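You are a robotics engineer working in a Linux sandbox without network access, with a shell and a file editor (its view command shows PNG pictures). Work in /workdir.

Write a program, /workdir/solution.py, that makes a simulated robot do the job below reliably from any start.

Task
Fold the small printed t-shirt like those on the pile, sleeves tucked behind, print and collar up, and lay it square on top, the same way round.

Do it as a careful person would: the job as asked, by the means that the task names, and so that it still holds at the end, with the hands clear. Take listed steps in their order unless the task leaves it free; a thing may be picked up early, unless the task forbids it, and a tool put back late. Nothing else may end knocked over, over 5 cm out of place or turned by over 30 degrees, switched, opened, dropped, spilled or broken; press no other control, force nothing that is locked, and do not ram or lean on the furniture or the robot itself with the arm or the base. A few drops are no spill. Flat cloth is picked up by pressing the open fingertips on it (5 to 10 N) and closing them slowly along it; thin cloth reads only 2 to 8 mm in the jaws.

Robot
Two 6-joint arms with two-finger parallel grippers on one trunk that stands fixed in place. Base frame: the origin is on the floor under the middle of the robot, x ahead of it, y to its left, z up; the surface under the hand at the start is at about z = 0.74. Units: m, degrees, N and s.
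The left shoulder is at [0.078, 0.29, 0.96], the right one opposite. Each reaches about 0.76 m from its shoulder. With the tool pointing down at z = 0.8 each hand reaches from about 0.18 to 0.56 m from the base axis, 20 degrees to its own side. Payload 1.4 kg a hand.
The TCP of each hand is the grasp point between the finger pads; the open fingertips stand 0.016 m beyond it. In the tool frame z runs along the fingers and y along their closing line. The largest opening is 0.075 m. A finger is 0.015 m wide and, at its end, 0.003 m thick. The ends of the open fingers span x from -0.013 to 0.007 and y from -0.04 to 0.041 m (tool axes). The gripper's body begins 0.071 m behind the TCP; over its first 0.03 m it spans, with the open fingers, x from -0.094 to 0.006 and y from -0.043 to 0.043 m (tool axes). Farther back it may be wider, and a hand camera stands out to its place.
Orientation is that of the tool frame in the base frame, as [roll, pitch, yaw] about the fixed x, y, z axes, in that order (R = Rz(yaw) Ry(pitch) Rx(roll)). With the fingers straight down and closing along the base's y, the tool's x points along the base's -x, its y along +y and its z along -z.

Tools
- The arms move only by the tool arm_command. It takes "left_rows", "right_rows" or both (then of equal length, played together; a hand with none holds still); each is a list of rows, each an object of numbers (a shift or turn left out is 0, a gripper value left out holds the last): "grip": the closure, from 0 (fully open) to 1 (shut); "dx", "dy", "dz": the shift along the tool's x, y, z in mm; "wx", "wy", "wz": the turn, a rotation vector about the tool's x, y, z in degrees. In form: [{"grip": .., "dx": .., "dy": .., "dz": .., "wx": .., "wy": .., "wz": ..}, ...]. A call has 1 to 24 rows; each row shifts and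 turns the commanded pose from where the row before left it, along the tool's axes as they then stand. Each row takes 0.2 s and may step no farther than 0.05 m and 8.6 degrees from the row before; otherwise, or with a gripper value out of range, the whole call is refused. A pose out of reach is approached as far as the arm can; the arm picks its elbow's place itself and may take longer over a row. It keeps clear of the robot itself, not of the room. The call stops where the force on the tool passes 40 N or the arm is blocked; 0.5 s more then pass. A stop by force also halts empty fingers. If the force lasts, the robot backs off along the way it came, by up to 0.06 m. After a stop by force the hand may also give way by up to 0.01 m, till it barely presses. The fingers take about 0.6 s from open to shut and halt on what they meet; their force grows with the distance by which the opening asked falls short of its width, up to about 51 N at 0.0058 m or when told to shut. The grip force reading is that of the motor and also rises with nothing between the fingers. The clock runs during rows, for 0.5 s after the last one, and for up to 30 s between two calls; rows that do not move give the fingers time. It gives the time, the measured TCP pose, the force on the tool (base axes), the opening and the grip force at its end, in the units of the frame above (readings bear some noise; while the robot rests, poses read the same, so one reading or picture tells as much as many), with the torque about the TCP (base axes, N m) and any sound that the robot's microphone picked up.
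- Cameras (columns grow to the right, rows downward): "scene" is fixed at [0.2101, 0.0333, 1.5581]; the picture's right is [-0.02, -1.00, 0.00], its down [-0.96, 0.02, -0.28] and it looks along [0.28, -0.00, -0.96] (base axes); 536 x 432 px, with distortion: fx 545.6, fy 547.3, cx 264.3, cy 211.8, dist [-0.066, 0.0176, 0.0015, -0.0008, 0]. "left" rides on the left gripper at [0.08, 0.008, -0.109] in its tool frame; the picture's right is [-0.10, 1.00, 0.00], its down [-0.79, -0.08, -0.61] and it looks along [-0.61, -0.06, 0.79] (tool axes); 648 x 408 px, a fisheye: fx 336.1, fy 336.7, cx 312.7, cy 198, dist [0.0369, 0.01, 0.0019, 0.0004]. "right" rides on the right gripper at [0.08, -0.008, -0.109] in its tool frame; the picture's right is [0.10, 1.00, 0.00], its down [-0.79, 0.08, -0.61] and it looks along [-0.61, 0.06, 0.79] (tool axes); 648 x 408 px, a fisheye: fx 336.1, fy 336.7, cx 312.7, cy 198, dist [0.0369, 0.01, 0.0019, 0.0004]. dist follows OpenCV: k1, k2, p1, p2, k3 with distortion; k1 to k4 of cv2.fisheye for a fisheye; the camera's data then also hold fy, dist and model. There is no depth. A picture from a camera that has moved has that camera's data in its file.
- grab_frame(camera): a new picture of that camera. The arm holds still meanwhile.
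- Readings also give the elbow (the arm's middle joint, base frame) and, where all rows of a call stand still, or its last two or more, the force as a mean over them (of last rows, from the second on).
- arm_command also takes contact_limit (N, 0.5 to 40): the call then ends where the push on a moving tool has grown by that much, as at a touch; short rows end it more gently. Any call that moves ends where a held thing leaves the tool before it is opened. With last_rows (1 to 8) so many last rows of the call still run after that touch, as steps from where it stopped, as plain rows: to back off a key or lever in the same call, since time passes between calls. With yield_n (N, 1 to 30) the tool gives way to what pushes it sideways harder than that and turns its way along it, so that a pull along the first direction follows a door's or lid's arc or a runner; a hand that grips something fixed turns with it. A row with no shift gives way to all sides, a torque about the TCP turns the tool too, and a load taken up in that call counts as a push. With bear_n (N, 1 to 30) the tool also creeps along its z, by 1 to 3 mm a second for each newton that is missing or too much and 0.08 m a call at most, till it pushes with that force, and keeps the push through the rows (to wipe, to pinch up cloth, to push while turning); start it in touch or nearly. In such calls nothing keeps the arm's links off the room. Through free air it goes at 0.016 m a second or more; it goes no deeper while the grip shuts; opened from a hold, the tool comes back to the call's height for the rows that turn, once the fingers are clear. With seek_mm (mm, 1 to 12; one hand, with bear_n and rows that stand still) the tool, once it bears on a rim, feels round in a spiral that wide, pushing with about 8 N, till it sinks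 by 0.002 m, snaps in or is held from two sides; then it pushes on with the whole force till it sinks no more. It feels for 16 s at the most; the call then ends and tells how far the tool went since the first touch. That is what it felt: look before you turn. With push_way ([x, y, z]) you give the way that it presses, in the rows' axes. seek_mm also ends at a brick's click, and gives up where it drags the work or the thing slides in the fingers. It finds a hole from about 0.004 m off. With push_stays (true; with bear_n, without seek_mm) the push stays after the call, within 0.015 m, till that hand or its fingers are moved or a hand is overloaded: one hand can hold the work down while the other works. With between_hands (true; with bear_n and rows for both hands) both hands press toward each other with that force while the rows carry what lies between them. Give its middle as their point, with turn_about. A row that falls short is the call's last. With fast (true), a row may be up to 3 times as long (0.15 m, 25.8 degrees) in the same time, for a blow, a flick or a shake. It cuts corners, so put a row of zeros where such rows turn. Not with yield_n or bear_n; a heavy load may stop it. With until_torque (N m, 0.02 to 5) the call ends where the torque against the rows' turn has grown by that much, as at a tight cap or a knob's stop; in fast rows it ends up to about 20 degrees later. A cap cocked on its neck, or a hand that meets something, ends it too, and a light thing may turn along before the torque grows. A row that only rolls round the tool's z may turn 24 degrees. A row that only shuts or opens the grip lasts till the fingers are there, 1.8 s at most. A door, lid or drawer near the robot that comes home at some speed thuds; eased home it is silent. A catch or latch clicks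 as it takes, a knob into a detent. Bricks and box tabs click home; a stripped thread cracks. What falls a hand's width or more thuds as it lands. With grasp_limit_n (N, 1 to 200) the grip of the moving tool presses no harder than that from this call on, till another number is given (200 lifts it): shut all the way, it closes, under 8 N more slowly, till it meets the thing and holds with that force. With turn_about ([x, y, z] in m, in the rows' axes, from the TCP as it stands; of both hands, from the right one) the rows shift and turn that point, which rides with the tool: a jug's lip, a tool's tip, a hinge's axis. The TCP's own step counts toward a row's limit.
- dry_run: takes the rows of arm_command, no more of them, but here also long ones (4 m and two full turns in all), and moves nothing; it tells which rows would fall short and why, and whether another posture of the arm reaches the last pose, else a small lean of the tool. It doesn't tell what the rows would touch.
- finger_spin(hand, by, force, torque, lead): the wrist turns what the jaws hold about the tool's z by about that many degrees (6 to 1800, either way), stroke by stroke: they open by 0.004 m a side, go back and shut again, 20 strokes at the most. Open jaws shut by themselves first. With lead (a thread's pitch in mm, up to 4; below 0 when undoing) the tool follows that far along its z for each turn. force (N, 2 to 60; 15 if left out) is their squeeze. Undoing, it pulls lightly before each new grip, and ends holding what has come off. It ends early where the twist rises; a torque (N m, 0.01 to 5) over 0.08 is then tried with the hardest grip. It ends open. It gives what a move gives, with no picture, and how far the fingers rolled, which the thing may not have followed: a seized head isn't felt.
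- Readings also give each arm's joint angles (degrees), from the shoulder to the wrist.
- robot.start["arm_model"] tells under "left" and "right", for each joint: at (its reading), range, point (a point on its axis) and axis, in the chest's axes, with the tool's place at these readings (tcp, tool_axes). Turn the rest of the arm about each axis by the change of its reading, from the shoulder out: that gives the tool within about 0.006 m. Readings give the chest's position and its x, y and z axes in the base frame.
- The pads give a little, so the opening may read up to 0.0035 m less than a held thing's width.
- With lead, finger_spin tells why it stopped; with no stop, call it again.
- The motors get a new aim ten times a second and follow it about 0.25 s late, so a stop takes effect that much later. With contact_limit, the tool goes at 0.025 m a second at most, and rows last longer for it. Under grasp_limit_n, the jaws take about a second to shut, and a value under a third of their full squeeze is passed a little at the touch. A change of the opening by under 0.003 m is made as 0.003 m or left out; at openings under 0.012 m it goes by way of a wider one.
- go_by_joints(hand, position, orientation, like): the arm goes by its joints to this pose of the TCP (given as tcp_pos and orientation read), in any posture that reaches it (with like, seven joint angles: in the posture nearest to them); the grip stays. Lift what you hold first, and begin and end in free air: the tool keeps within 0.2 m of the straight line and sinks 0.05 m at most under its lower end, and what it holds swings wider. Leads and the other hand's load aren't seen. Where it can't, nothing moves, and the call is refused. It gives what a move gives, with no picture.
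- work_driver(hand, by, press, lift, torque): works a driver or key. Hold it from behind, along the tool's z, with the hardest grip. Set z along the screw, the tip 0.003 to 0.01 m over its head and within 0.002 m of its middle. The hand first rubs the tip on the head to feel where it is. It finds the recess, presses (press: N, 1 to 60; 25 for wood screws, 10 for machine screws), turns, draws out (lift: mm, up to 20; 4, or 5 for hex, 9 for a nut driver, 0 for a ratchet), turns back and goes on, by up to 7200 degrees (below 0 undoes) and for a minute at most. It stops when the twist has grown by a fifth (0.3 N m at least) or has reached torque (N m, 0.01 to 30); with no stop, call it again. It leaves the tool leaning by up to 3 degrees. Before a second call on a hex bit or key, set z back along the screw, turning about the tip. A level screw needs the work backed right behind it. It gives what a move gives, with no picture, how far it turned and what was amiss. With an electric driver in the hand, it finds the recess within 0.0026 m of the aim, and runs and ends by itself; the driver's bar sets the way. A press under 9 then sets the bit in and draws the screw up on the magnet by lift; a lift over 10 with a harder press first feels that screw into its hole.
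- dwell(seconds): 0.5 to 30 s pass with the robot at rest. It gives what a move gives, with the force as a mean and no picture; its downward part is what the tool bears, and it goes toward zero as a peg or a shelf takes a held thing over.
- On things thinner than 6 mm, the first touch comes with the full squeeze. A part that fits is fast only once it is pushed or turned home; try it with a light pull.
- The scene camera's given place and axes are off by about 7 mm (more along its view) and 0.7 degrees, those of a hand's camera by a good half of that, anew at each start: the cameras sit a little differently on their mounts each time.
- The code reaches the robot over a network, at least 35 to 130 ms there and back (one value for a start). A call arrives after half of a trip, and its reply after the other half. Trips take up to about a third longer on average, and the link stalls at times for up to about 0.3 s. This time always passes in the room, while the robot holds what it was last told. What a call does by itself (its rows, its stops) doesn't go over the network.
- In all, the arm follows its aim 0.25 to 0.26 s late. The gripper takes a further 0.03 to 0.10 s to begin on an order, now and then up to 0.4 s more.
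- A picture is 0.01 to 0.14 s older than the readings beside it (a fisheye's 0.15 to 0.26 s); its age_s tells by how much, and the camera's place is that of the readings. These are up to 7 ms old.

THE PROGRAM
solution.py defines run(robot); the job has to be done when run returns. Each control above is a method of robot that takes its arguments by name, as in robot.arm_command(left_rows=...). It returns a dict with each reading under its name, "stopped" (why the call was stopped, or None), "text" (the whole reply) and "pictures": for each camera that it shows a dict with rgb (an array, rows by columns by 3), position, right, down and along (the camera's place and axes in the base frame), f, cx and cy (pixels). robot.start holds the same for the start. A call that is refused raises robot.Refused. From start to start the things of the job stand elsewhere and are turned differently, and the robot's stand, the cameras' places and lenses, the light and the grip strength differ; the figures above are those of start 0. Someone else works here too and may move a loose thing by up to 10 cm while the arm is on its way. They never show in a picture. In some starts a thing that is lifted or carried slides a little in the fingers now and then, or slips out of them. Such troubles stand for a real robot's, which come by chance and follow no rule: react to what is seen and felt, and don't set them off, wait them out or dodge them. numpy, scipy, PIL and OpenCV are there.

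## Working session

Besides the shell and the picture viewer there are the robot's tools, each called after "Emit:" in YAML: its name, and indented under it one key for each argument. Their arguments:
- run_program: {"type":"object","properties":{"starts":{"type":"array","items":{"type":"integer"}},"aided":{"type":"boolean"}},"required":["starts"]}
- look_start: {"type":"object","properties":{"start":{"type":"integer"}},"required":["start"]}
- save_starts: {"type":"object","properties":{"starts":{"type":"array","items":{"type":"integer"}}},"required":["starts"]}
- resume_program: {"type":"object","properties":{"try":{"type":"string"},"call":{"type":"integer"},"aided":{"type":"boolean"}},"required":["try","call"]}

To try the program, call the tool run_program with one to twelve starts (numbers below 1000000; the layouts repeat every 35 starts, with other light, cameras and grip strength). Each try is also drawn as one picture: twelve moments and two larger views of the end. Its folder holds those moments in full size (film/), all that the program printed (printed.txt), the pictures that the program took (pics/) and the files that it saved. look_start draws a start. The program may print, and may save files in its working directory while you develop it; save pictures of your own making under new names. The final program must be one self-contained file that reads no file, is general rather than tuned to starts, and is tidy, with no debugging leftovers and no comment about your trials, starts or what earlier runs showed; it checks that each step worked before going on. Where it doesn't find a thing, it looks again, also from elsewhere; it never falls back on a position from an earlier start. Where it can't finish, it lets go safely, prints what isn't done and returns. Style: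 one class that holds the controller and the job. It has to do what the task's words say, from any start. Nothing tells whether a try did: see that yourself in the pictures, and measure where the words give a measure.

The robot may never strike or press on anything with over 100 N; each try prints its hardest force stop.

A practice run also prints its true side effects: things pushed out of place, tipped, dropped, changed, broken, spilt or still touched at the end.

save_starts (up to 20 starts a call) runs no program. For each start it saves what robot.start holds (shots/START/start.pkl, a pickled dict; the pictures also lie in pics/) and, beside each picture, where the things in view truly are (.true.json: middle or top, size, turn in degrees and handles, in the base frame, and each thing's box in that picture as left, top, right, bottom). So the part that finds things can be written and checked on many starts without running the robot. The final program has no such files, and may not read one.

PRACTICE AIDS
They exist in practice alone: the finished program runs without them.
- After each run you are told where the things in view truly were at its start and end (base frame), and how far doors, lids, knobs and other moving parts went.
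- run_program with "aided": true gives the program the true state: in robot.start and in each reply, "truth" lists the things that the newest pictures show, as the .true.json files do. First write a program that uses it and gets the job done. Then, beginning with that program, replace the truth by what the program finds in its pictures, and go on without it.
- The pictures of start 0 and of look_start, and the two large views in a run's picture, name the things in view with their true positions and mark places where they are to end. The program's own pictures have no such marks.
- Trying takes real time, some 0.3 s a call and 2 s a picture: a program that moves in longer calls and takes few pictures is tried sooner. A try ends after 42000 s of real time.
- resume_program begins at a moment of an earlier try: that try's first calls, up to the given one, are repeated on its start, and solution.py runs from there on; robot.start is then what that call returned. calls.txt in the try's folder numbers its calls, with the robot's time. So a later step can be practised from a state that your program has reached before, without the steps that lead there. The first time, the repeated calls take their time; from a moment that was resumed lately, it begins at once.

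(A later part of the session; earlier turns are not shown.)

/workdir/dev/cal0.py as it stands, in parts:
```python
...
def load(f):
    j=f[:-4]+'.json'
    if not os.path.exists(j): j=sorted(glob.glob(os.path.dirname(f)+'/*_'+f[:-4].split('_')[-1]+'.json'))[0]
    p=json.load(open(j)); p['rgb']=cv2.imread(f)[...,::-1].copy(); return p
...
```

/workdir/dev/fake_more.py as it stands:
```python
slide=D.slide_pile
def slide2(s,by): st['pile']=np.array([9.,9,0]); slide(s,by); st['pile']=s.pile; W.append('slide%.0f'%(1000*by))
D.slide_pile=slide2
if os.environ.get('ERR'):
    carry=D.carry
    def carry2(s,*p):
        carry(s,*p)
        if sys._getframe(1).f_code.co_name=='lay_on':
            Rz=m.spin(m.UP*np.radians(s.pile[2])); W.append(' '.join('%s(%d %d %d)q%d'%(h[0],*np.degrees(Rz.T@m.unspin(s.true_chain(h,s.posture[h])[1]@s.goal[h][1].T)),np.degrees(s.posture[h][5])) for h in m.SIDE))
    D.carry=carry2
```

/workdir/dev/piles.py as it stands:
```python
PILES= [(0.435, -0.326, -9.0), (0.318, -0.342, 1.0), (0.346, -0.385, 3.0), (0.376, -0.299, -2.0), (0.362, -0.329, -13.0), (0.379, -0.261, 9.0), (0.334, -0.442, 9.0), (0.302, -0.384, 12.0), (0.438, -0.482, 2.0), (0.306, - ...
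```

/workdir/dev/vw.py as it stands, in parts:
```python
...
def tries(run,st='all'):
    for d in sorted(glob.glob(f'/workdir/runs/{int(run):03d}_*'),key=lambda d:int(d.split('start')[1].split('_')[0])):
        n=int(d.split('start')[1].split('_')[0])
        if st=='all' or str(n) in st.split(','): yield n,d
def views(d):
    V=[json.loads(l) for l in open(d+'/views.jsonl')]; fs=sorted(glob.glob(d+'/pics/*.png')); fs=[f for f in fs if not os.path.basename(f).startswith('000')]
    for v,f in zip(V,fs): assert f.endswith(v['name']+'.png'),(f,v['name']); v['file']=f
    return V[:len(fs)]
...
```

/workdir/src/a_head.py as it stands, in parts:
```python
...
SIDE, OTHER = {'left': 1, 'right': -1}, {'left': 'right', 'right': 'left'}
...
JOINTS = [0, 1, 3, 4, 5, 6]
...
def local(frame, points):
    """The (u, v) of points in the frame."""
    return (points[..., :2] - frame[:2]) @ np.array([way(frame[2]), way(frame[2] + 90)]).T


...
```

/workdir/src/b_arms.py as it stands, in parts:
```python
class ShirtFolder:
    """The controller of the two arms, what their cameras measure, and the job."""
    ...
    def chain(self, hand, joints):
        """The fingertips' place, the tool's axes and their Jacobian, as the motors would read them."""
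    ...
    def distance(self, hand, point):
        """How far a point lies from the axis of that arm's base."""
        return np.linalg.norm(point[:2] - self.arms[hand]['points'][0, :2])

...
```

```bash
cd /workdir; cat dev/ev.py; python3 dev/ev.py 018 all t; cat runs/018_start22/log.txt | cut -c1-220 | tail -40
```

```text
# ev.py run starts|all mode: f = final views, t = after each tuck
exec(open('/workdir/dev/vw.py').read())
run,st,mode=sys.argv[1:4]; ims=[]
def pile_of(V):
    for v in V[::-1]:
        P=[t for t in v['truth'] if t['name'].startswith('folded') and t['centre'][2]>0.785]
        if P: return np.r_[P[0]['centre'][:2],P[0]['yaw']+90]
for n,d in tries(run,st):
    V=views(d); L=open(d+'/log.txt').read().split('\n'); var=L[0].replace('_PINCH','').replace("'",'').replace(' ','')
    cl=' '.join('/'.join(re.findall(r' o([\d.]+)',l)).replace('75.0','-') for l in L if l.startswith('close'))
    print(n,var,cl,[l[l.rindex('['):].replace('.0','').replace(' ','') for l in L if l.startswith('>> find_strip')][-1:],[l[11:].replace(' ','') for l in L if l.startswith('>> inspect')],[l.strip()[:130] for l in L if l.startswith('      !') or 'Trouble:' in l or l.startswith('SAY')][:4])
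    if 't' in mode:
        for v in [v for v in V if v['tag']=='cloth_near'][:2]:
            T=[t for t in v['truth'] if t['name'].startswith('small')]; p=pix(v)
            m=min(find_prints(top_view(p,0.746)),key=lambda r:abs(r[0][1]))[0]
            ims.append(show(tv(p,m,0.746,np.arange(0.16,-0.37,-0.0016),np.arange(0.25,-0.25,-0.0016)),str(n)))
    if 'f' in mode and any(l.startswith('>> find_strip') for l in L):
        last=[v for v in V if v['tag']=='views_of'][-3:]; F=pile_of(V)
        if F is None: F=np.array(PILES[n%35])
        us,vs=np.arange(0.165,-0.165,-0.001),np.arange(0.155,-0.155,-0.001); T=[tv(pix(v),F,0.815,us,vs) for v in last]
        for k in ((0,2) if '2' in mode else (2,)):
            t=T[k].copy()
            for o in T[1],T[2-k]: t=np.where(np.isnan(t),o,t)
            o=show(t,str(n)); cv2.rectangle(o,(155-94,165-114),(155+94,165+114),(0,200,0),1); ims.append(o)
grid(ims,6)
0 {} 3.4/3.2 3.0/3.4 5.4/5.1 ['[167,163,165,169,171,170]'] ['[][0.0105,-0.0083,-3.7789,0.0]'] []
8 {} -/3.4 3.4/3.4 3.2/3.4 4.2/5.0 ['[166,169,170,170,170,170]'] ['[][0.0033,-0.0035,-8.2054,0.0064]'] []
9 {} 3.0/2.8 3.2/3.2 5.3/5.3 ['[171,170,170,172,166,167]'] ['[][-0.0058,0.0017,-3.4485,0.0014]'] []
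10 {} 74.9/3.2 3.8/3.2 3.2/3.8 5.3/5.3 ['[170,170,173,177,175,180]'] ['[][0.0124,0.007,-1.1855,0.0041]'] []
11 {} -/3.1 3.4/3.1 3.1/3.4 5.3/5.6 ['[178,175,180,180,177,180]'] ['[][0.0016,-0.0074,-6.8802,0.0028]'] []
13 {} 3.0/- 3.0/3.0 3.0/3.2 4.3/5.5 ['[170,167,168,167]'] ['[][0.0011,0.0006,-7.4638,0.0166]'] []
15 {} 3.4/74.9 3.4/3.8 3.8/3.8 5.7/5.7 ['[184,180,179,177,171,171]'] ['[][0.0013,-0.0039,-0.2534,0.0041]'] []
19 {} 2.8/- 2.8/4.0 3.0/3.2 5.2/5.6 ['[176,173,179,180,173,167]'] ['[][0.003,0.0003,0.5915,0.0031]'] []
20 {} 74.9/2.9 3.5/2.9 3.2/3.8 4.5/5.8 ['[185,186,187,183,177,180]'] ['[][0.0079,0.0026,0.7954,0.001]'] []
21 {} 2.9/74.9 2.9/3.2 3.2/3.2 5.0/5.0 ['[182,182,181,177,174,170]'] ['[][-0.0045,-0.0092,-6.281,0.0058]'] []
22 {} 2.9/74.9 2.9/3.2 [] [] ['! stopped in row 11 (right hand): the arm was blocked; the commanded pose is now the measured one', 'SAY put_back    File "solution.py", line 386, in send     raise Trouble(self.reading[\'stopped\']) <run_path>.Trouble: stopped in ro', '! stopped in row 11 (right hand): the arm was blocked; the commanded pose is now the measured one', '<run_path>.Trouble: stopped in row 11 (right hand): the arm was blocked; the commanded pose is now the measured one']
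23 {} -/3.4 3.2/3.2 3.1/3.1 4.6/5.5 ['[182,185,186,187,185,181]'] ['[][0.0035,0.0028,-3.1743,0.011]'] []
    try: super().send(rows,**k)
         ~~~~~~~~~~~~^^^^^^^^^^
  File "solution.py", line 386, in send
    raise Trouble(self.reading['stopped'])
<run_path>.Trouble: stopped in row 11 (right hand): the arm was blocked; the commanded pose is now the measured one

During handling of the above exception, another exception occurred:

Traceback (most recent call last):
  File "solution.py", line 961, in run
    try: globals().get('JOB',Dev.run)(Dev(robot))
         ~~~~~~~~~~~~~~~~~~~~~~~~~~~~^^^^^^^^^^^^
  File "solution.py", line 904, in run
    strip = self.attempt(self.tuck_second_side, shirt, far)
  File "solution.py", line 899, in attempt
    return step(*arguments)
  File "solution.py", line 867, in tuck_second_side
    self.tuck(shirt, shirt, -SIDE[far], far, FOLD_LINES[1], LIFTS[1], 0.008)
    ~~~~~~~~~^^^^^^^^^^^^^^^^^^^^^^^^^^^^^^^^^^^^^^^^^^^^^^^^^^^^^^^^^^^^^^^
  File "solution.py", line 773, in tuck
    self.pinch(spots)
    ~~~~~~~~~~^^^^^^^
  File "solution.py", line 698, in pinch
    self.press_on(spots, 0.048, force)
    ~~~~~~~~~~~~~^^^^^^^^^^^^^^^^^^^^^
  File "solution.py", line 688, in press_on
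    self.move(self.above(spots, 0.06, opening=opening), self.above(spots, 0.02, step=0.02),
    ~~~~~~~~~^^^^^^^^^^^^^^^^^^^^^^^^^^^^^^^^^^^^^^^^^^^^^^^^^^^^^^^^^^^^^^^^^^^^^^^^^^^^^^
  File "solution.py", line 398, in move
    self.send([row for _, row, _ in rows[first:first + 24]])
    ~~~~~~~~~^^^^^^^^^^^^^^^^^^^^^^^^^^^^^^^^^^^^^^^^^^^^^^^
  File "solution.py", line 924, in send
    try: super().send(rows,**k)
         ~~~~~~~~~~~~^^^^^^^^^^
  File "solution.py", line 386, in send
    raise Trouble(self.reading['stopped'])
<run_path>.Trouble: stopped in row 11 (right hand): the arm was blocked; the commanded pose is now the measured one
```

View /workdir/runs/018_start22/film.png

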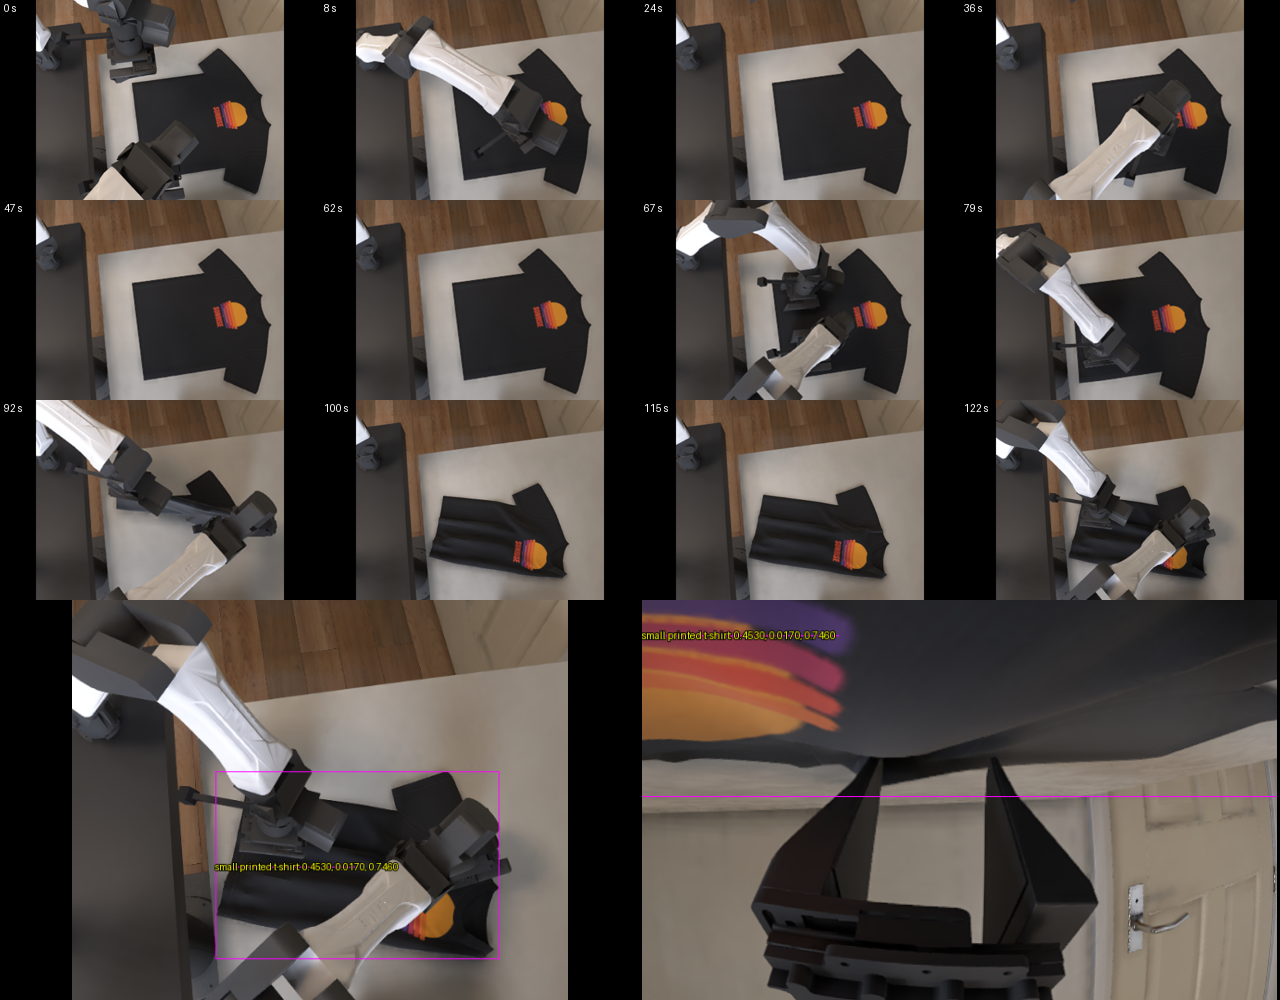

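```bash
cd /workdir; grep -v "^ *\(File\|~\|\^\|self\|try\|raise\|strip\|return\)" runs/018_start22/log.txt | cut -c1-200 | sed -n '/find_tucked/,$p' | head -30; python3 - <<'E'
import json
for l in open('/workdir/runs/018_start22/rec.jsonl').read().split('\n')[-12:-1]:
    r=json.loads(l); print(r['tag'],r['t'],r['right']['q'],r['right']['F'],[round(x,3) for x in r['right']['g']])
E
python3 dev/ev.py 018 all f >/dev/null
```

```text
>> find_tucked [0.2247, 0.0308, -13.8413]
tuck       t=104.2 r=996 n14 | 0.289 0.175 0.875 e(5 -3 -5) Fz-0 o74.9 | 0.613 -0.046 0.877 e(1 1 -3) Fz-0 o74.9
press_on   t=107.8 r=1052 n11 | 0.267 0.107 0.743 e(0 0 0) Fz5 o47.7 | 0.627 0.024 0.749 e(0 0 0) Fz2 o48.0
      ! stopped in row 11 (right hand): the arm was blocked; the commanded pose is now the measured one
SAY put_back    File "solution.py", line 386, in send     raise Trouble(self.reading['stopped']) <run_path>.Trouble: stopped in row 11 (right hand): the arm was blocked; the commanded pose is now the 
put_back   t=109.0 r=1080 n3 | 0.261 0.115 0.758 e(-6 5 -4) Fz-1 o47.7 | 0.629 0.014 0.752 e(0 -6 -10) Fz-1 o48.0
release    t=110.4 r=1103 n1 | 0.261 0.115 0.761 e(-5 5 -1) Fz-1 o21.4 | 0.628 0.011 0.752 e(-1 -10 -10) Fz-1 o21.1
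release    t=114.6 r=1124 n17 | 0.292 0.422 1.001 e(-8 2 1) Fz-0 o74.6 | 0.292 -0.418 0.996 e(-8 2 -4) Fz-0 o74.9
>> find_tucked [0.2236, 0.0363, -14.4271]
tuck       t=118.4 r=1132 n14 | 0.284 0.181 0.877 e(0 -2 -3) Fz0 o74.6 | 0.610 -0.044 0.885 e(0 2 5) Fz-0 o74.9
press_on   t=121.8 r=1170 n11 | 0.269 0.111 0.743 e(0 0 0) Fz4 o47.4 | 0.626 0.025 0.753 e(0 0 0) Fz2 o48.3
      ! stopped in row 11 (right hand): the arm was blocked; the commanded pose is now the measured one
Traceback (most recent call last):
<run_path>.Trouble: stopped in row 11 (right hand): the arm was blocked; the commanded pose is now the measured one

During handling of the above exception, another exception occurred:

Traceback (most recent call last):
<run_path>.Trouble: stopped in row 11 (right hand): the arm was blocked; the commanded pose is now the measured one

tuck 92.2 [27.7, 64.3, 0.0, 37.0, 34.2, 94.7, 33.0] [-1.0, -0.3, -1.9] [0.643, 0.019, 0.932]
tuck 95.6 [15.0, 52.9, 0.0, 92.5, -6.6, 84.8, 23.3] [-0.4, 0.3, 0.8] [0.588, -0.131, 0.76]
release 96.6 [15.0, 52.9, 0.0, 92.5, -7.3, 84.6, 23.1] [-1.3, -0.3, 1.1] [0.588, -0.131, 0.76]
release 100.3 [-22.0, 3.6, 0.0, 93.0, 80.5, 88.3, -12.1] [1.6, -0.4, 0.7] [0.3, -0.42, 1.0]
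tuck 104.2 [26.0, 63.4, 0.0, 37.0, 46.8, 100.2, 16.7] [-2.3, -1.3, -0.1] [0.612, -0.047, 0.88]
press_on 107.8 [30.0, 81.6, 0.0, 33.0, 27.0, 97.7, 19.4] [1.6, 0.6, 1.6] [0.627, 0.024, 0.749]
put_back 109.0 [30.5, 79.2, 0.0, 38.0, 23.5, 102.3, 17.2] [1.6, 0.5, -0.9] [0.629, 0.021, 0.762]
release 110.4 [30.5, 78.5, 0.0, 39.3, 23.3, 102.9, 16.9] [2.3, 0.9, -0.9] [0.629, 0.021, 0.762]
release 114.6 [-22.1, 4.3, 0.0, 93.5, 80.7, 87.6, -12.2] [1.0, -0.5, -0.3] [0.3, -0.42, 1.0]
tuck 118.4 [26.4, 61.4, 0.0, 39.5, 45.8, 100.6, 17.2] [-3.3, -2.4, -0.4] [0.61, -0.046, 0.88]
press_on 121.8 [30.1, 80.2, 0.0, 35.2, 25.8, 98.1, 20.0] [1.8, 0.5, 2.0] [0.626, 0.025, 0.753]
```

View /workdir/dev/sheet.png

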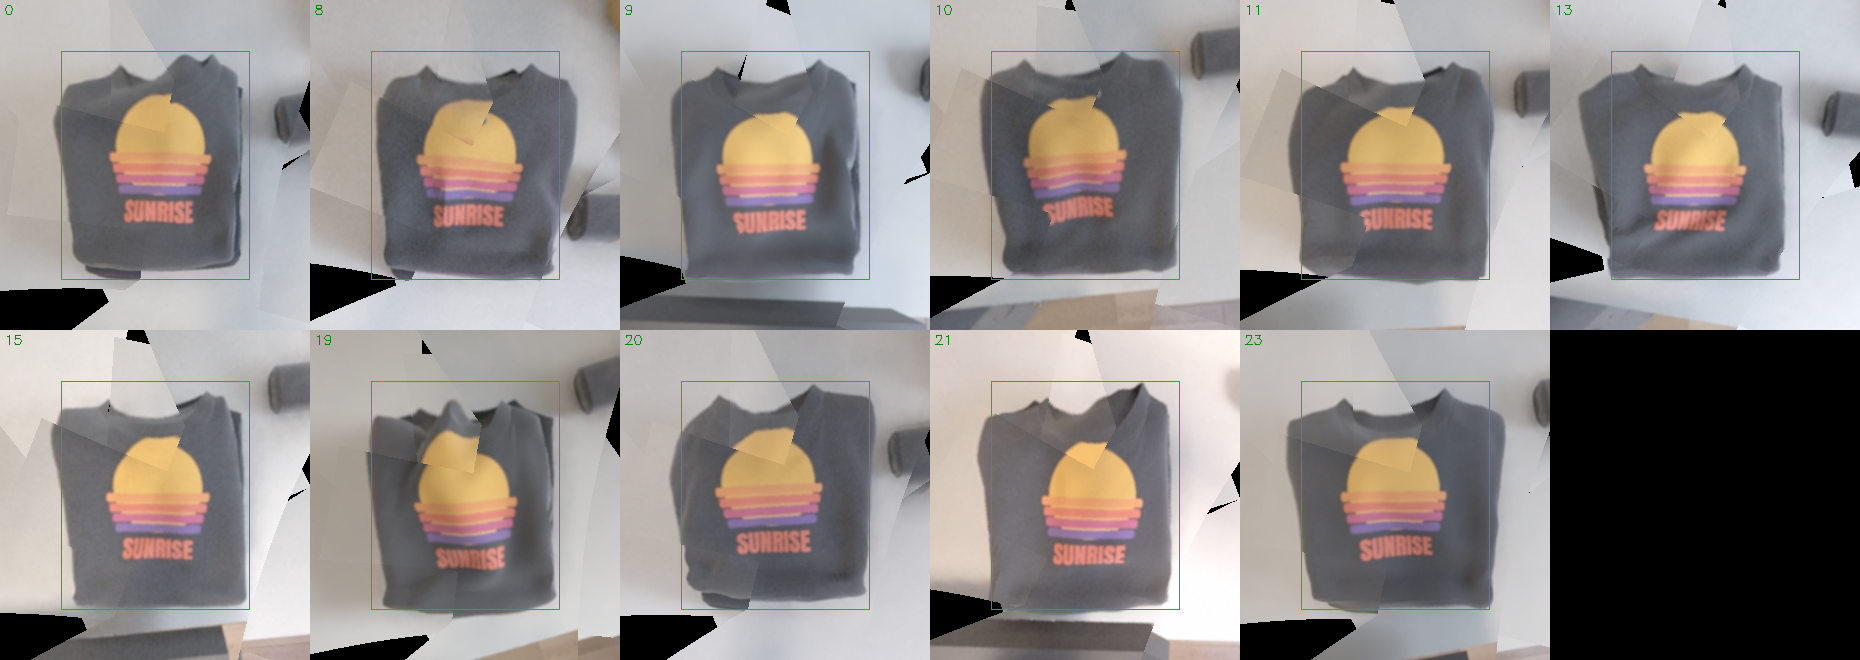

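```bash
cd /workdir; cat > dev/t9.py <<'E'
exec(open('/workdir/dev/vw.py').read())
import pickle
S=pickle.load(open(glob.glob('/workdir/shots/*/start.pkl')[0],'rb'))
class R: start=S
J=ShirtFolder(R)
print(S['arm_model']['right']['range'],J.arms['right']['points'][0])
rows=[]
for run in sys.argv[1:]:
  for n,d in tries(run,'all'):
    for l in open(d+'/rec.jsonl'):
        r=json.loads(l)
        if r['tag']!='press_on': continue
        for h in SIDE:
            q=np.radians(np.array(r[h]['q'])[JOINTS]); tip,ax,_=J.chain(h,q); g=np.array(r[h]['g'])
            if g[2]<0.76 and J.distance(h,g)>0.61: rows.append((round(J.distance(h,g),3),run,n,h[0],np.round(np.degrees(q)).astype(int).tolist(),round(np.degrees(np.arccos(-ax[2,2]))),r[h]['F'][2],round(tip[2],3)))
for r in sorted(rows)[-28:]: print(*r)
E
python3 dev/t9.py 016 017 018; grep -n "blocked" -r runs/*/log.txt | cut -c1-120 | head -20; grep -n -i "press_on\|row 11" runs/018_start22/calls.txt | head; tail -8 runs/018_start22/calls.txt | cut -c1-300
```

```text
[[-148.0, 173.0], [-88.0, 118.0], [0.0, 0.0], [2.0, 175.0], [-88.0, 88.0], [2.0, 178.0], [-118.0, 118.0]] [ 0.06  -0.3    0.919]
0.629 018 0 r [28, 76, 40, 32, 106, 23] 36 7.5 0.742
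0.629 018 13 r [28, 66, 57, 17, 108, 25] 42 7.5 0.76
0.63 017 5 r [29, 76, 40, 31, 106, 27] 37 6.8 0.744
0.632 018 9 r [34, 68, 55, 17, 104, 16] 42 7.6 0.756
0.636 018 22 r [27, 79, 37, 29, 94, 8] 36 7.2 0.725
0.638 017 7 r [26, 66, 60, 11, 93, 7] 43 6.3 0.758
0.639 018 20 l [24, 75, 42, 27, 92, 4] 36 6.7 0.738
0.641 017 13 r [28, 68, 56, 15, 107, 21] 44 6.4 0.761
0.643 016 16 r [26, 72, 49, 20, 90, 3] 40 6.9 0.746
0.643 017 28 r [33, 70, 52, 19, 101, 17] 41 7.2 0.75
0.644 017 2 r [22, 65, 62, 8, 93, 6] 45 6.7 0.762
0.644 017 19 r [20, 71, 50, 19, 92, 4] 40 7.0 0.747
0.645 016 14 l [28, 76, 41, 25, 93, 5] 39 6.2 0.743
0.645 017 0 r [30, 77, 39, 27, 97, 10] 38 8.8 0.741
0.645 018 19 r [20, 72, 49, 19, 92, 4] 41 6.9 0.747
0.646 018 0 r [30, 77, 38, 28, 97, 10] 38 9.4 0.742
0.649 017 21 l [24, 74, 44, 22, 89, -2] 40 6.3 0.746
0.651 016 17 r [32, 71, 50, 16, 98, 13] 43 7.6 0.756
0.652 016 31 r [30, 73, 46, 20, 94, 5] 41 7.7 0.749
0.652 017 5 r [36, 77, 39, 26, 100, 17] 40 6.5 0.745
0.652 017 13 r [31, 68, 57, 11, 96, 7] 45 6.9 0.763
0.652 018 10 l [27, 76, 40, 23, 87, 0] 41 9.4 0.746
0.652 018 13 r [31, 68, 56, 10, 96, 7] 46 9.2 0.762
0.653 016 13 r [32, 68, 56, 11, 97, 7] 45 7.5 0.762
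0.653 018 22 r [30, 80, 35, 26, 98, 20] 40 2.0 0.73
0.653 018 22 r [30, 82, 33, 27, 98, 19] 39 1.6 0.726
0.654 016 5 r [36, 76, 39, 26, 100, 17] 39 7.8 0.746
0.655 016 3 r [30, 74, 44, 21, 93, 7] 41 8.1 0.749
runs/009_start181/log.txt:3:      ! left hand OOR: row 10 (row 10: the arm would meet the other arm; short by 0.022 m an
runs/011_start111/log.txt:3:      ! stopped in row 19 (right hand): the arm was blocked; the commanded pose is now the m
runs/011_start181/log.txt:3:      ! stopped in row 18 (right hand): the arm was blocked; the commanded pose is now the m
runs/011_start181/log.txt:19:      ! stopped in row 2 (left hand): the arm was blocked (arm near the other arm); the com
runs/011_start216/log.txt:3:      ! stopped in row 19 (right hand): the arm was blocked; the commanded pose is now the m
runs/011_start41/log.txt:3:      ! stopped in row 19 (right hand): the arm was blocked; the commanded pose is now the me
runs/011_start6/log.txt:3:      ! stopped in row 19 (right hand): the arm was blocked; the commanded pose is now the mea
runs/011_start76/log.txt:3:      ! stopped in row 21 (right hand): the arm was blocked; the commanded pose is now the me
runs/013_start14/log.txt:7:      ! stopped in row 11 (left hand): the arm was blocked; the commanded pose is now the mea
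runs/013_start22/log.txt:34:      ! stopped in row 18 (left hand): the arm was blocked; the commanded pose is now the me
runs/013_start24/log.txt:22:      ! stopped in row 17 (right hand): the arm was blocked; the commanded pose is now the m
runs/013_start3/log.txt:7:      ! stopped in row 11 (right hand): the arm was blocked; the commanded pose is now the mea
runs/013_start38/log.txt:7:      ! stopped in row 11 (right hand): the arm was blocked; the commanded pose is now the me
runs/018_start22/log.txt:67:      ! stopped in row 11 (right hand): the arm was blocked; the commanded pose is now the m
runs/018_start22/log.txt:68:SAY put_back    File "solution.py", line 386, in send     raise Trouble(self.reading['stoppe
runs/018_start22/log.txt:75:      ! stopped in row 11 (right hand): the arm was blocked; the commanded pose is now the m
runs/018_start22/log.txt:101:<run_path>.Trouble: stopped in row 11 (right hand): the arm was blocked; the commanded pose
runs/018_start22/log.txt:135:<run_path>.Trouble: stopped in row 11 (right hand): the arm was blocked; the commanded pose
60 104.2 s arm_command
61 107.8 s arm_command
62 109.0 s arm_command
63 110.4 s arm_command
64 114.6 s arm_command
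65 114.8 s grab_frame
66 118.4 s arm_command
67 121.8 s arm_command
```

```bash
cd /workdir; cat >> dev/t9.py <<'E'
print()
rows=[]
for run in sys.argv[1:]:
  for n,d in tries(run,'all'):
    for l in open(d+'/log.txt'):
        if l.startswith('press_on'):
            for h,m in zip(SIDE,re.findall(r'\| (\S+) (\S+) (\S+) e\((\S+) (\S+) (\S+)\) Fz(\S+)',l)):
                m=np.array(m,float)
                if m[2]<0.77 and J.distance(h,m)>0.55: rows.append((m[5],run,n,h[0],round(J.distance(h,m),3),m[3:5],m[6]))
rows.sort(key=lambda r:r[0]); print(len(rows),np.percentile([r[0] for r in rows],[0,10,50,90,100]))
for r in rows[-12:]: print(*r)
E
python3 dev/t9.py 016 017 018 | tail -14; cat dev/vw.py; sed -n 1,200p dev/fake.py | head -90
```

```text
70 [-1.  0.  3.  7.  9.]
5.0 018 22 r 0.637 [0. 1.] 7.0
6.0 018 21 r 0.616 [3. 3.] 8.0
7.0 016 1 r 0.594 [1. 5.] 9.0
7.0 016 1 r 0.617 [5. 1.] 9.0
7.0 017 0 r 0.622 [3. 5.] 9.0
7.0 017 33 l 0.599 [ 2. -4.] 9.0
8.0 017 0 r 0.648 [0. 6.] 9.0
8.0 018 0 r 0.631 [1. 3.] 8.0
8.0 018 10 l 0.623 [ 1. -2.] 9.0
9.0 017 33 l 0.628 [ 3. -4.] 9.0
9.0 018 0 r 0.648 [-1.  5.] 9.0
9.0 018 10 l 0.656 [ 2. -5.] 9.0
# recorded views of a try, with the program's classes
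import sys,glob,json,pickle,numpy as np,cv2,re,os
sys.path.insert(0,'/workdir/dev')
exec(''.join(open(f).read() for f in sorted(glob.glob('/workdir/src/[a-y]*.py'))))
exec(open('/workdir/dev/piles.py').read())
def tv(picture,frame,height,us,vs):
    flat=place(frame,*np.meshgrid(us,vs,indexing='ij')); return sample(picture,project(picture,np.dstack([flat,np.full(flat.shape[:2],height)])))
np.set_printoptions(precision=3,suppress=True,linewidth=220)
LUT=(255*(np.arange(256)/255)**0.5).astype('u1')
def tries(run,st='all'):
    for d in sorted(glob.glob(f'/workdir/runs/{int(run):03d}_*'),key=lambda d:int(d.split('start')[1].split('_')[0])):
        n=int(d.split('start')[1].split('_')[0])
        if st=='all' or str(n) in st.split(','): yield n,d
def views(d):
    V=[json.loads(l) for l in open(d+'/views.jsonl')]; fs=sorted(glob.glob(d+'/pics/*.png')); fs=[f for f in fs if not os.path.basename(f).startswith('000')]
    for v,f in zip(V,fs): assert f.endswith(v['name']+'.png'),(f,v['name']); v['file']=f
    return V[:len(fs)]
def pix(v,raw=False):
    p={k:(np.array(x) if isinstance(x,list) and k not in('truth',) else x) for k,x in (v['raw'] if raw else v).items()}
    p['rgb']=cv2.imread(v['file'])[...,::-1].copy(); p['smooth']=cv2.GaussianBlur(p['rgb'].astype('f4'),(0,0),0.9); return p
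def show(t,text=''):
    o=np.ascontiguousarray(LUT[np.nan_to_num(t).clip(0,255).astype('u1')][...,::-1]); cv2.putText(o,text,(4,14),0,.45,(0,140,0),1); return o
def grid(ims,cols,f='/workdir/dev/sheet.png'):
    h=max(i.shape[0] for i in ims); w=max(i.shape[1] for i in ims); ims=[np.pad(i,((0,h-i.shape[0]),(0,w-i.shape[1]),(0,0))) for i in ims]
    while len(ims)%cols: ims.append(ims[0]*0)
    cv2.imwrite(f,np.vstack([np.hstack(ims[i:i+cols]) for i in range(0,len(ims),cols)]))
class Stub:
    def __init__(s,n): s.start=pickle.load(open(f'/workdir/shots/{n%35}/start.pkl','rb'))
# kinematic stand-in for the robot, with rendered pictures: checks rows, clearances and the flow
import sys,pickle,json,os,numpy as np,importlib.util,time,cv2
sys.path.insert(0,'/workdir/dev')
from scipy.spatial.transform import Rotation as Rot
exec(open('/workdir/dev/piles.py').read()); import builtins
import coll; S,B=pickle.load(open('/workdir/dev/coll.pkl','rb'))
class Fake:
    class Refused(Exception): pass
    def __init__(s,i):
        s.start=pickle.load(open(f'/workdir/shots/{i%35}/start.pkl','rb')); T={}
        for c in ('scene','left','right'):
            for t in json.load(open(f'/workdir/shots/{i%35}/pics/000_{c}.true.json'))['things']: T[(t['name'],tuple(t['centre']))]=t
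        s.truth=list(T.values()); s.now=dict(s.start); s.now['text']=''; s.now['stopped']=None
        s.P={h:(np.array(s.now[h+'_tcp_pos']),Rot.from_euler('xyz',s.now[h+'_orientation'],degrees=True).as_matrix()) for h in('left','right')}
    def arm_command(s,left_rows=None,right_rows=None,**k):
        n=0
        for h,rows in(('left',left_rows),('right',right_rows)):
            if not rows: continue
            assert len(rows)<=24; n=len(rows); p,R=s.P[h]
            for r in rows:
                d=np.array([r.get(a,0) for a in('dx','dy','dz')])/1000; w=np.array([r.get(a,0) for a in('wx','wy','wz')])
                assert np.linalg.norm(d)<=0.05 and np.linalg.norm(w)<=8.6,(d,w)
                p=p+R@d; R=R@Rot.from_rotvec(np.radians(w)).as_matrix()
                if 'grip' in r: assert 0<=r['grip']<=1; s.now[h+'_opening']=max(0.005,0.075*(1-r['grip']))
            s.P[h]=(p,R); s.now[h+'_tcp_pos']=p.tolist(); s.now[h+'_orientation']=Rot.from_matrix(R).as_euler('xyz',degrees=True).tolist()
            s.now[h+'_joint angles']=np.insert(np.degrees(s.c.posture[h]),2,0).tolist()
        s.now['time']=round(s.now['time']+0.2*n+0.5,1); return dict(s.now)
    def grab_frame(s,camera): return dict(pictures={camera:s.start['pictures'][camera]})
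def one(i):
    d=f'/tmp/fake/start{i}'; os.system(f'rm -rf {d}; mkdir -p {d}'); os.chdir(d)
    sp=importlib.util.spec_from_file_location('sol','/workdir/solution.py'); m=importlib.util.module_from_spec(sp); sp.loader.exec_module(m)
    f=Fake(i); T=[t for t in f.truth if t['name'].startswith('small')][0]; D=m.Dev
    a=m.heading_of(np.array(T['neck'][:2])-T['centre'][:2]); st=dict(shirt=np.r_[T['centre'][:2]-0.231*m.way(a),a],pile=np.array(PILES[i%35]))
    arms={h:coll.Arm(f.start['arm_model'][h]) for h in m.SIDE}; Q=[]; W=[]; E=[]
    init,aim,send,pull=D.__init__,D.aim,D.send,D.pull_closer
    def init2(s,r): init(s,r); f.c=s
    def aim2(s,h,tip,axes,press):
        r=aim(s,h,tip,axes,press); Q.append([coll.frames(arms[x],s.posture[x],m.SIDE[x]) for x in m.SIDE])
        p,R,_=s.true_chain(h,s.posture[h]); E.append((np.linalg.norm(p-tip),np.degrees(np.linalg.norm(m.unspin(R@axes.T))),h[0])); return r
    def send2(s,rows,**k):
        if Q:
            F=np.array(Q); g=coll.gap(F[:,0],F[:,1],S); b=np.minimum(coll.body(F[:,0],S,B),coll.body(F[:,1],S,B)); z=min((coll.centres(F[:,i],S)[:,16:,2]-S[16:,3]).min() for i in (0,1))-0.74
            C=np.concatenate([coll.centres(F[:,i],S) for i in (0,1)],1); S2=np.r_[S,S]; k2=np.r_[np.arange(24)>15,np.arange(24)>15]; pg=(np.maximum(m.beyond_edges(st['pile'],C),C[...,2]-0.802)-S2[:,3])[:,k2].min()
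            e=max(E); w=[t%v for t,v,bad in(('arm%.0f',g.min()*1000,g.min()<0.012),('pile%.0f',pg*1000,pg<0.008),('body%.0f',b.min()*1000,b.min()<0.006),('z%.0f',z*1000,z<0.008),('short%s%.0f',(e[2],e[0]*1000),e[0]>0.006),('turn%.0f',max(x[1] for x in E),max(x[1] for x in E)>TURN)) if bad]
            if w: W.append('%s@%.0f '%(m.caller(),s.reading['time'])+','.join(w))
        Q.clear(); E.clear(); return send(s,rows,**k)
    def pull2(s,shirt,by): pull(s,shirt,by); st['shirt']=m.shifted(shirt,-by); W.append('pull%.0f'%(by*1000))
    def find_shirt(s): s.errors[m.THING][:3]=st['shirt']; return st['shirt']
    def measure(s,p,top): list(s.views_of(st['pile'],0.802)); s.pile,s.top=st['pile'],0.802; return True
    def find_pile(s,shirt): s.measure_pile(0,0)
    D.__init__,D.aim,D.send,D.pull_closer,D.find_shirt,D.measure_pile,D.find_pile=init2,aim2,send2,pull2,find_shirt,measure,find_pile
    D.align=lambda *a,**k:True; D.find_tucked=lambda s,F,side:F; D.find_strip=lambda s,F:F; D.widths=np.zeros(3); D.look_at_top=lambda s:(list(s.views_of(s.pile,s.top+0.02)),setattr(s,'mark',s.pile),(s.pile,s.pile[None,:2]))[2]
    if os.path.exists('/workdir/dev/fake_more.py'): exec(open('/workdir/dev/fake_more.py').read(),dict(globals(),**locals()))
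    t=time.time(); m.run(f); return ' '.join(map(str,(i,'cpu %.0f'%(time.time()-t),'sim',f.now['time'],'; '.join(W))))
TURN=float(os.environ.get('TURN',99))
if __name__=='__main__':
    import multiprocessing as mp
    with mp.Pool(2) as p:
        for l in p.imap(one,list(map(int,sys.argv[1:])) or range(35)): print(l)
```

```bash
cd /workdir; cat > dev/t10.py <<'E'
exec(open('/workdir/dev/vw.py').read())
for n,d in tries(sys.argv[1],'all'):
    V=views(d)
    T=[t for v in V[::-1] for t in v['truth'] if t['name'].startswith('small')]
    if n==0 and len(sys.argv)>2: print(T[0]); print([t for t in V[-1]['truth'] if t['name'].startswith('folded')][0])
    t=T[0]; print(n,{k:v for k,v in t.items() if k in('centre','size','top','yaw','open')})
E
python3 dev/t10.py 018 x
```

```text
{'name': 'small printed t-shirt', 'centre': [0.43, -0.322, 0.821], 'corners': [[0.329, -0.384, 0.814], [0.513, -0.424, 0.809], [0.541, -0.249, 0.806], [0.353, -0.234, 0.822]], 'top_z': 0.847, 'own_corners': [[0.499, -0.311, 0.817], [0.522, -0.38, 0.812], [0.458, -0.308, 0.831], [0.492, -0.357, 0.832]], 'lies_open': 0.25, 'neck': [0.531, -0.355, 0.814]}
{'name': 'folded printed t-shirt', 'centre': [0.435, -0.326, 0.792], 'size': [0.189, 0.229, 0.021], 'yaw': -100.0, 'tilt': 0, 'foot_top_z': [0.782, 0.802]}
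0 {'centre': [0.43, -0.322, 0.821]}
8 {'centre': [0.437, -0.488, 0.821]}
9 {'centre': [0.291, -0.296, 0.819]}
10 {'centre': [0.349, -0.484, 0.819]}
11 {'centre': [0.327, -0.424, 0.82]}
13 {'centre': [0.365, -0.324, 0.817]}
15 {'centre': [0.293, -0.375, 0.819]}
19 {'centre': [0.366, -0.408, 0.822]}
20 {'centre': [0.427, -0.433, 0.819]}
21 {'centre': [0.283, -0.354, 0.818]}
22 {'centre': [0.453, 0.017, 0.746]}
23 {'centre': [0.325, -0.392, 0.819]}
```

View /workdir/runs/018_start19/film.png

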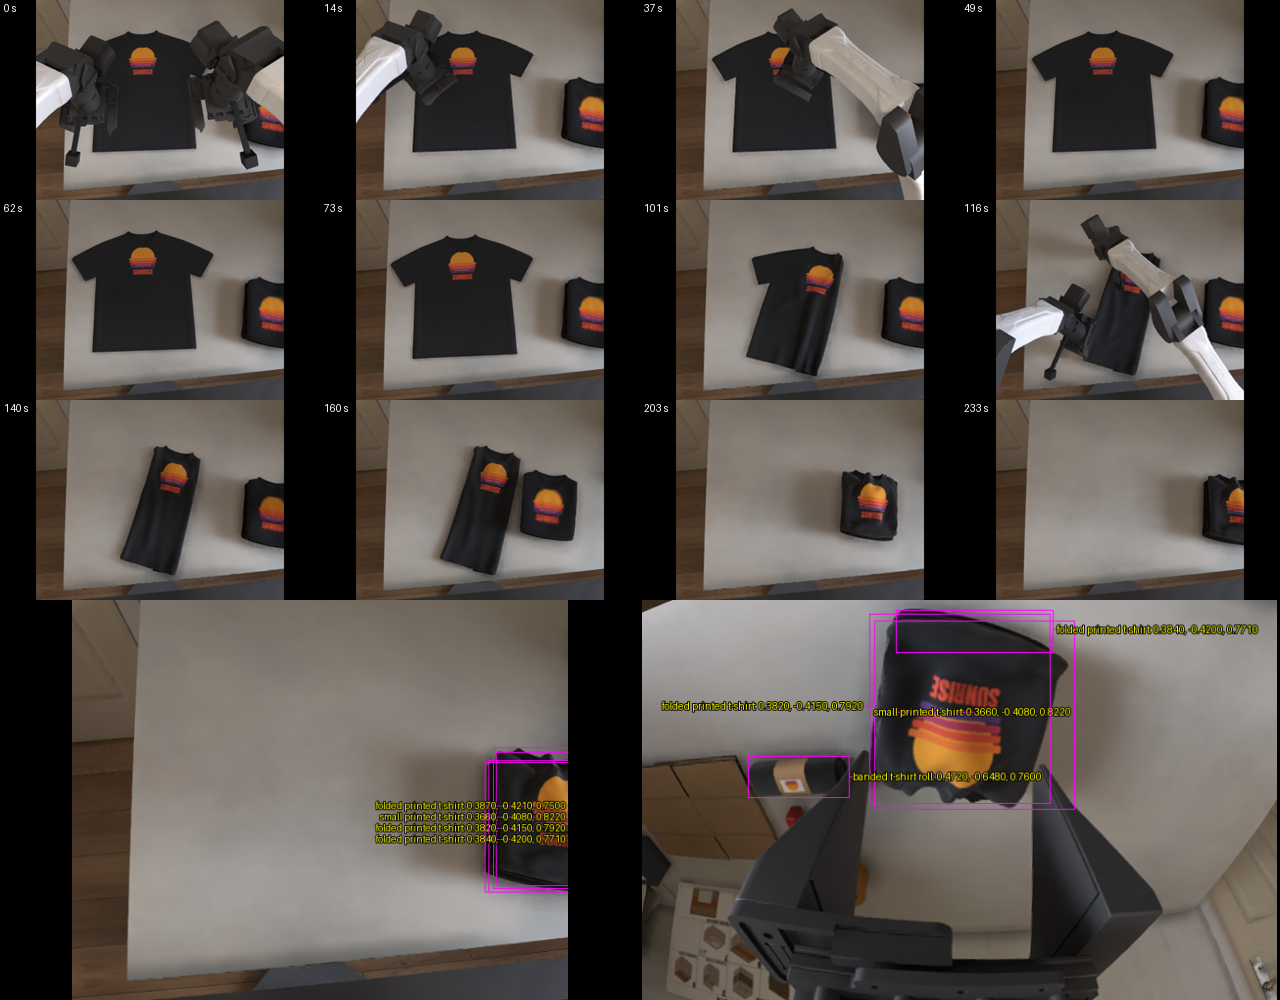

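```bash
cd /workdir; cat > dev/t10.py <<'E'
exec(open('/workdir/dev/vw.py').read())
for run in sys.argv[1:]:
  for n,d in tries(run,'all'):
    V=views(d)
    T=[t for v in V[::-1] for t in v['truth'] if t['name'].startswith('small')]; t=T[0]
    P=[p for v in V[::-1] for p in v['truth'] if p['name'].startswith('folded') and p['centre'][2]>0.785]
    if t['centre'][2]<0.79 or not P: print(n,'-'); continue
    F=np.r_[P[0]['centre'][:2],P[0]['yaw']+90]; L=lambda p:np.round(1000*local(F,np.array(p))).astype(int)
    C=L(t['corners']); O=L(t['own_corners'])
    S=[v for v in V if v['tag']=='cloth_near' and v['name']=='scene']
    tz=[round(1000*([t for t in v['truth'] if t['name'].startswith('small')][0]['top_z']-0.74)) for v in S]
    print(run,n,'top',round(1000*(t['top_z']-0.802)),'mid',L(t['centre']),'neck',L(t['neck']),round(1000*(t['neck'][2]-0.802)),'corners',*C,'hem',*O[:2],'slv',*O[2:],'tz',tz)
E
python3 dev/t10.py 017 018; python3 dev/ev.py 018 all t >/dev/null
```

```text
017 0 top 39 mid [ 2 -7] neck [112   5] 8 corners [-92 -76] [  82 -114] [ 95 109] [-98  78] hem [71 11] [ 48 -57] slv [ 93 -27] [77 -2] tz [19, 29, 29]
017 2 top 44 mid [-21  -2] neck [ 86 -23] 4 corners [-127  -59] [  61 -102] [86 96] [-105   88] hem [42  1] [ 61 -49] slv [-7 15] [ 63 -40] tz [25, 29, 29]
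017 5 top 48 mid [-13   4] neck [87  5] 2 corners [-109   73] [-99 -76] [ 88 -71] [ 84 103] hem [71 28] [ 83 -30] slv [15  4] [36 11] tz [21, 30, 30]
017 7 top 41 mid [-12  -4] neck [ 97 -15] 2 corners [-91  84] [-116  -69] [ 81 -99] [97 83] hem [52 33] [ 73 -46] slv [25 27] [ 54 -34] tz [30, 28, 28]
017 8 top 42 mid [-2 13] neck [95 -3] 2 corners [-92  96] [-112  -75] [ 99 -80] [ 83 121] hem [83 72] [82 -8] slv [57 31] [ 83 121] tz [22, 32, 32]
017 12 top 40 mid [-11  -7] neck [87 -8] 4 corners [-105   73] [-108  -67] [ 80 -92] [106  74] hem [ 68 -40] [ 78 -66] slv [  2 -26] [64  0] tz [25, 32, 32]
017 13 top 42 mid [-15   3] neck [ 80 -22] 20 corners [-103   87] [-105  -91] [ 90 -75] [ 77 100] hem [78 26] [ 89 -44] slv [ 11 -19] [66 -5] tz [34, 28, 28]
017 18 top 41 mid [-2  1] neck [106 -18] 2 corners [-92  85] [-97 -68] [ 98 -86] [108  86] hem [81  8] [ 85 -58] slv [30  0] [80 38] tz [31, 31, 31]
017 19 top 42 mid [ -1 -10] neck [109  19] 3 corners [-96 -81] [  86 -115] [ 99 105] [-109   74] hem [62  4] [ 53 -59] slv [ 76 -96] [ 77 -19] tz [20, 30, 30]
017 21 top 37 mid [-15  -8] neck [ 92 -16] 2 corners [-105   82] [-116  -72] [  82 -119] [80 90] hem [70 -2] [ 50 -20] slv [75 15] [ 38 -44] tz [23, 25, 25]
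017 28 top 46 mid [-15  -5] neck [ 81 -12] 2 corners [-104   76] [-112  -78] [ 83 -93] [89 86] hem [66 10] [ 70 -62] slv [ 23 -10] [50 -4] tz [23, 29, 29]
017 33 top 48 mid [-16  -2] neck [102   7] 18 corners [-105  -77] [ 83 -91] [82 91] [-109   71] hem [64 12] [ 57 -13] slv [56 30] [10 24] tz [28, 32, 32]
018 0 top 45 mid [-6  3] neck [100 -12] 12 corners [-94 -76] [ 94 -83] [91 94] [-97  76] hem [60 26] [ 95 -38] slv [20 22] [ 62 -21] tz [26, 25, 25]
018 8 top 51 mid [-12  -3] neck [ 92 -11] 2 corners [-100   80] [-105  -79] [  75 -112] [92 77] hem [60  2] [ 74 -32] slv [61  3] [20 14] tz [25, 31, 31]
018 9 top 40 mid [-15   6] neck [89  5] 2 corners [-110   85] [-109  -74] [ 88 -74] [ 75 107] hem [66 28] [ 91 -31] slv [20 18] [ 44 -15] tz [23, 25, 25]
018 10 top 41 mid [-3  0] neck [99 11] 3 corners [-97 -91] [ 98 -86] [94 98] [-99  79] hem [81 30] [ 84 -49] slv [ 71 -10] [47 -9] tz [26, 25, 25]
018 11 top 44 mid [-15   4] neck [85 -9] 2 corners [-110  -85] [ 92 -85] [78 97] [-100   88] hem [32 77] [ 72 -38] slv [30 12] [19 21] tz [20, 32, 32]
018 13 top 37 mid [-11  15] neck [86  6] 2 corners [-107   84] [-101  -80] [ 84 -82] [ 72 125] hem [92 94] [ 75 -37] slv [ 4 38] [78  1] tz [22, 26, 26]
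018 15 top 42 mid [-15   4] neck [87 -2] 2 corners [-108   81] [-107  -83] [ 96 -69] [88 96] hem [62 58] [ 80 -40] slv [21  3] [ 51 -18] tz [19, 27, 27]
018 19 top 55 mid [-17   2] neck [87  5] 18 corners [-95 -86] [ 88 -63] [78 97] [-106   82] hem [53 38] [ 74 -26] slv [15  9] [44  1] tz [25, 28, 28]
018 20 top 44 mid [-6  2] neck [94 13] 2 corners [-97 -89] [ 97 -95] [ 78 102] [-94  83] hem [83 38] [ 93 -28] slv [56 23] [22 15] tz [24, 30, 30]
018 21 top 41 mid [-14   6] neck [ 92 -10] 14 corners [-107   90] [-104  -82] [ 87 -82] [ 81 102] hem [64 53] [ 97 -50] slv [ 5 23] [50 -6] tz [23, 23, 23]
22 -
018 23 top 42 mid [-10   2] neck [96  8] 2 corners [-107  -87] [  86 -107] [ 81 113] [-97  88] hem [73 69] [ 80 -37] slv [47 14] [34 29] tz [33, 29, 29]
```

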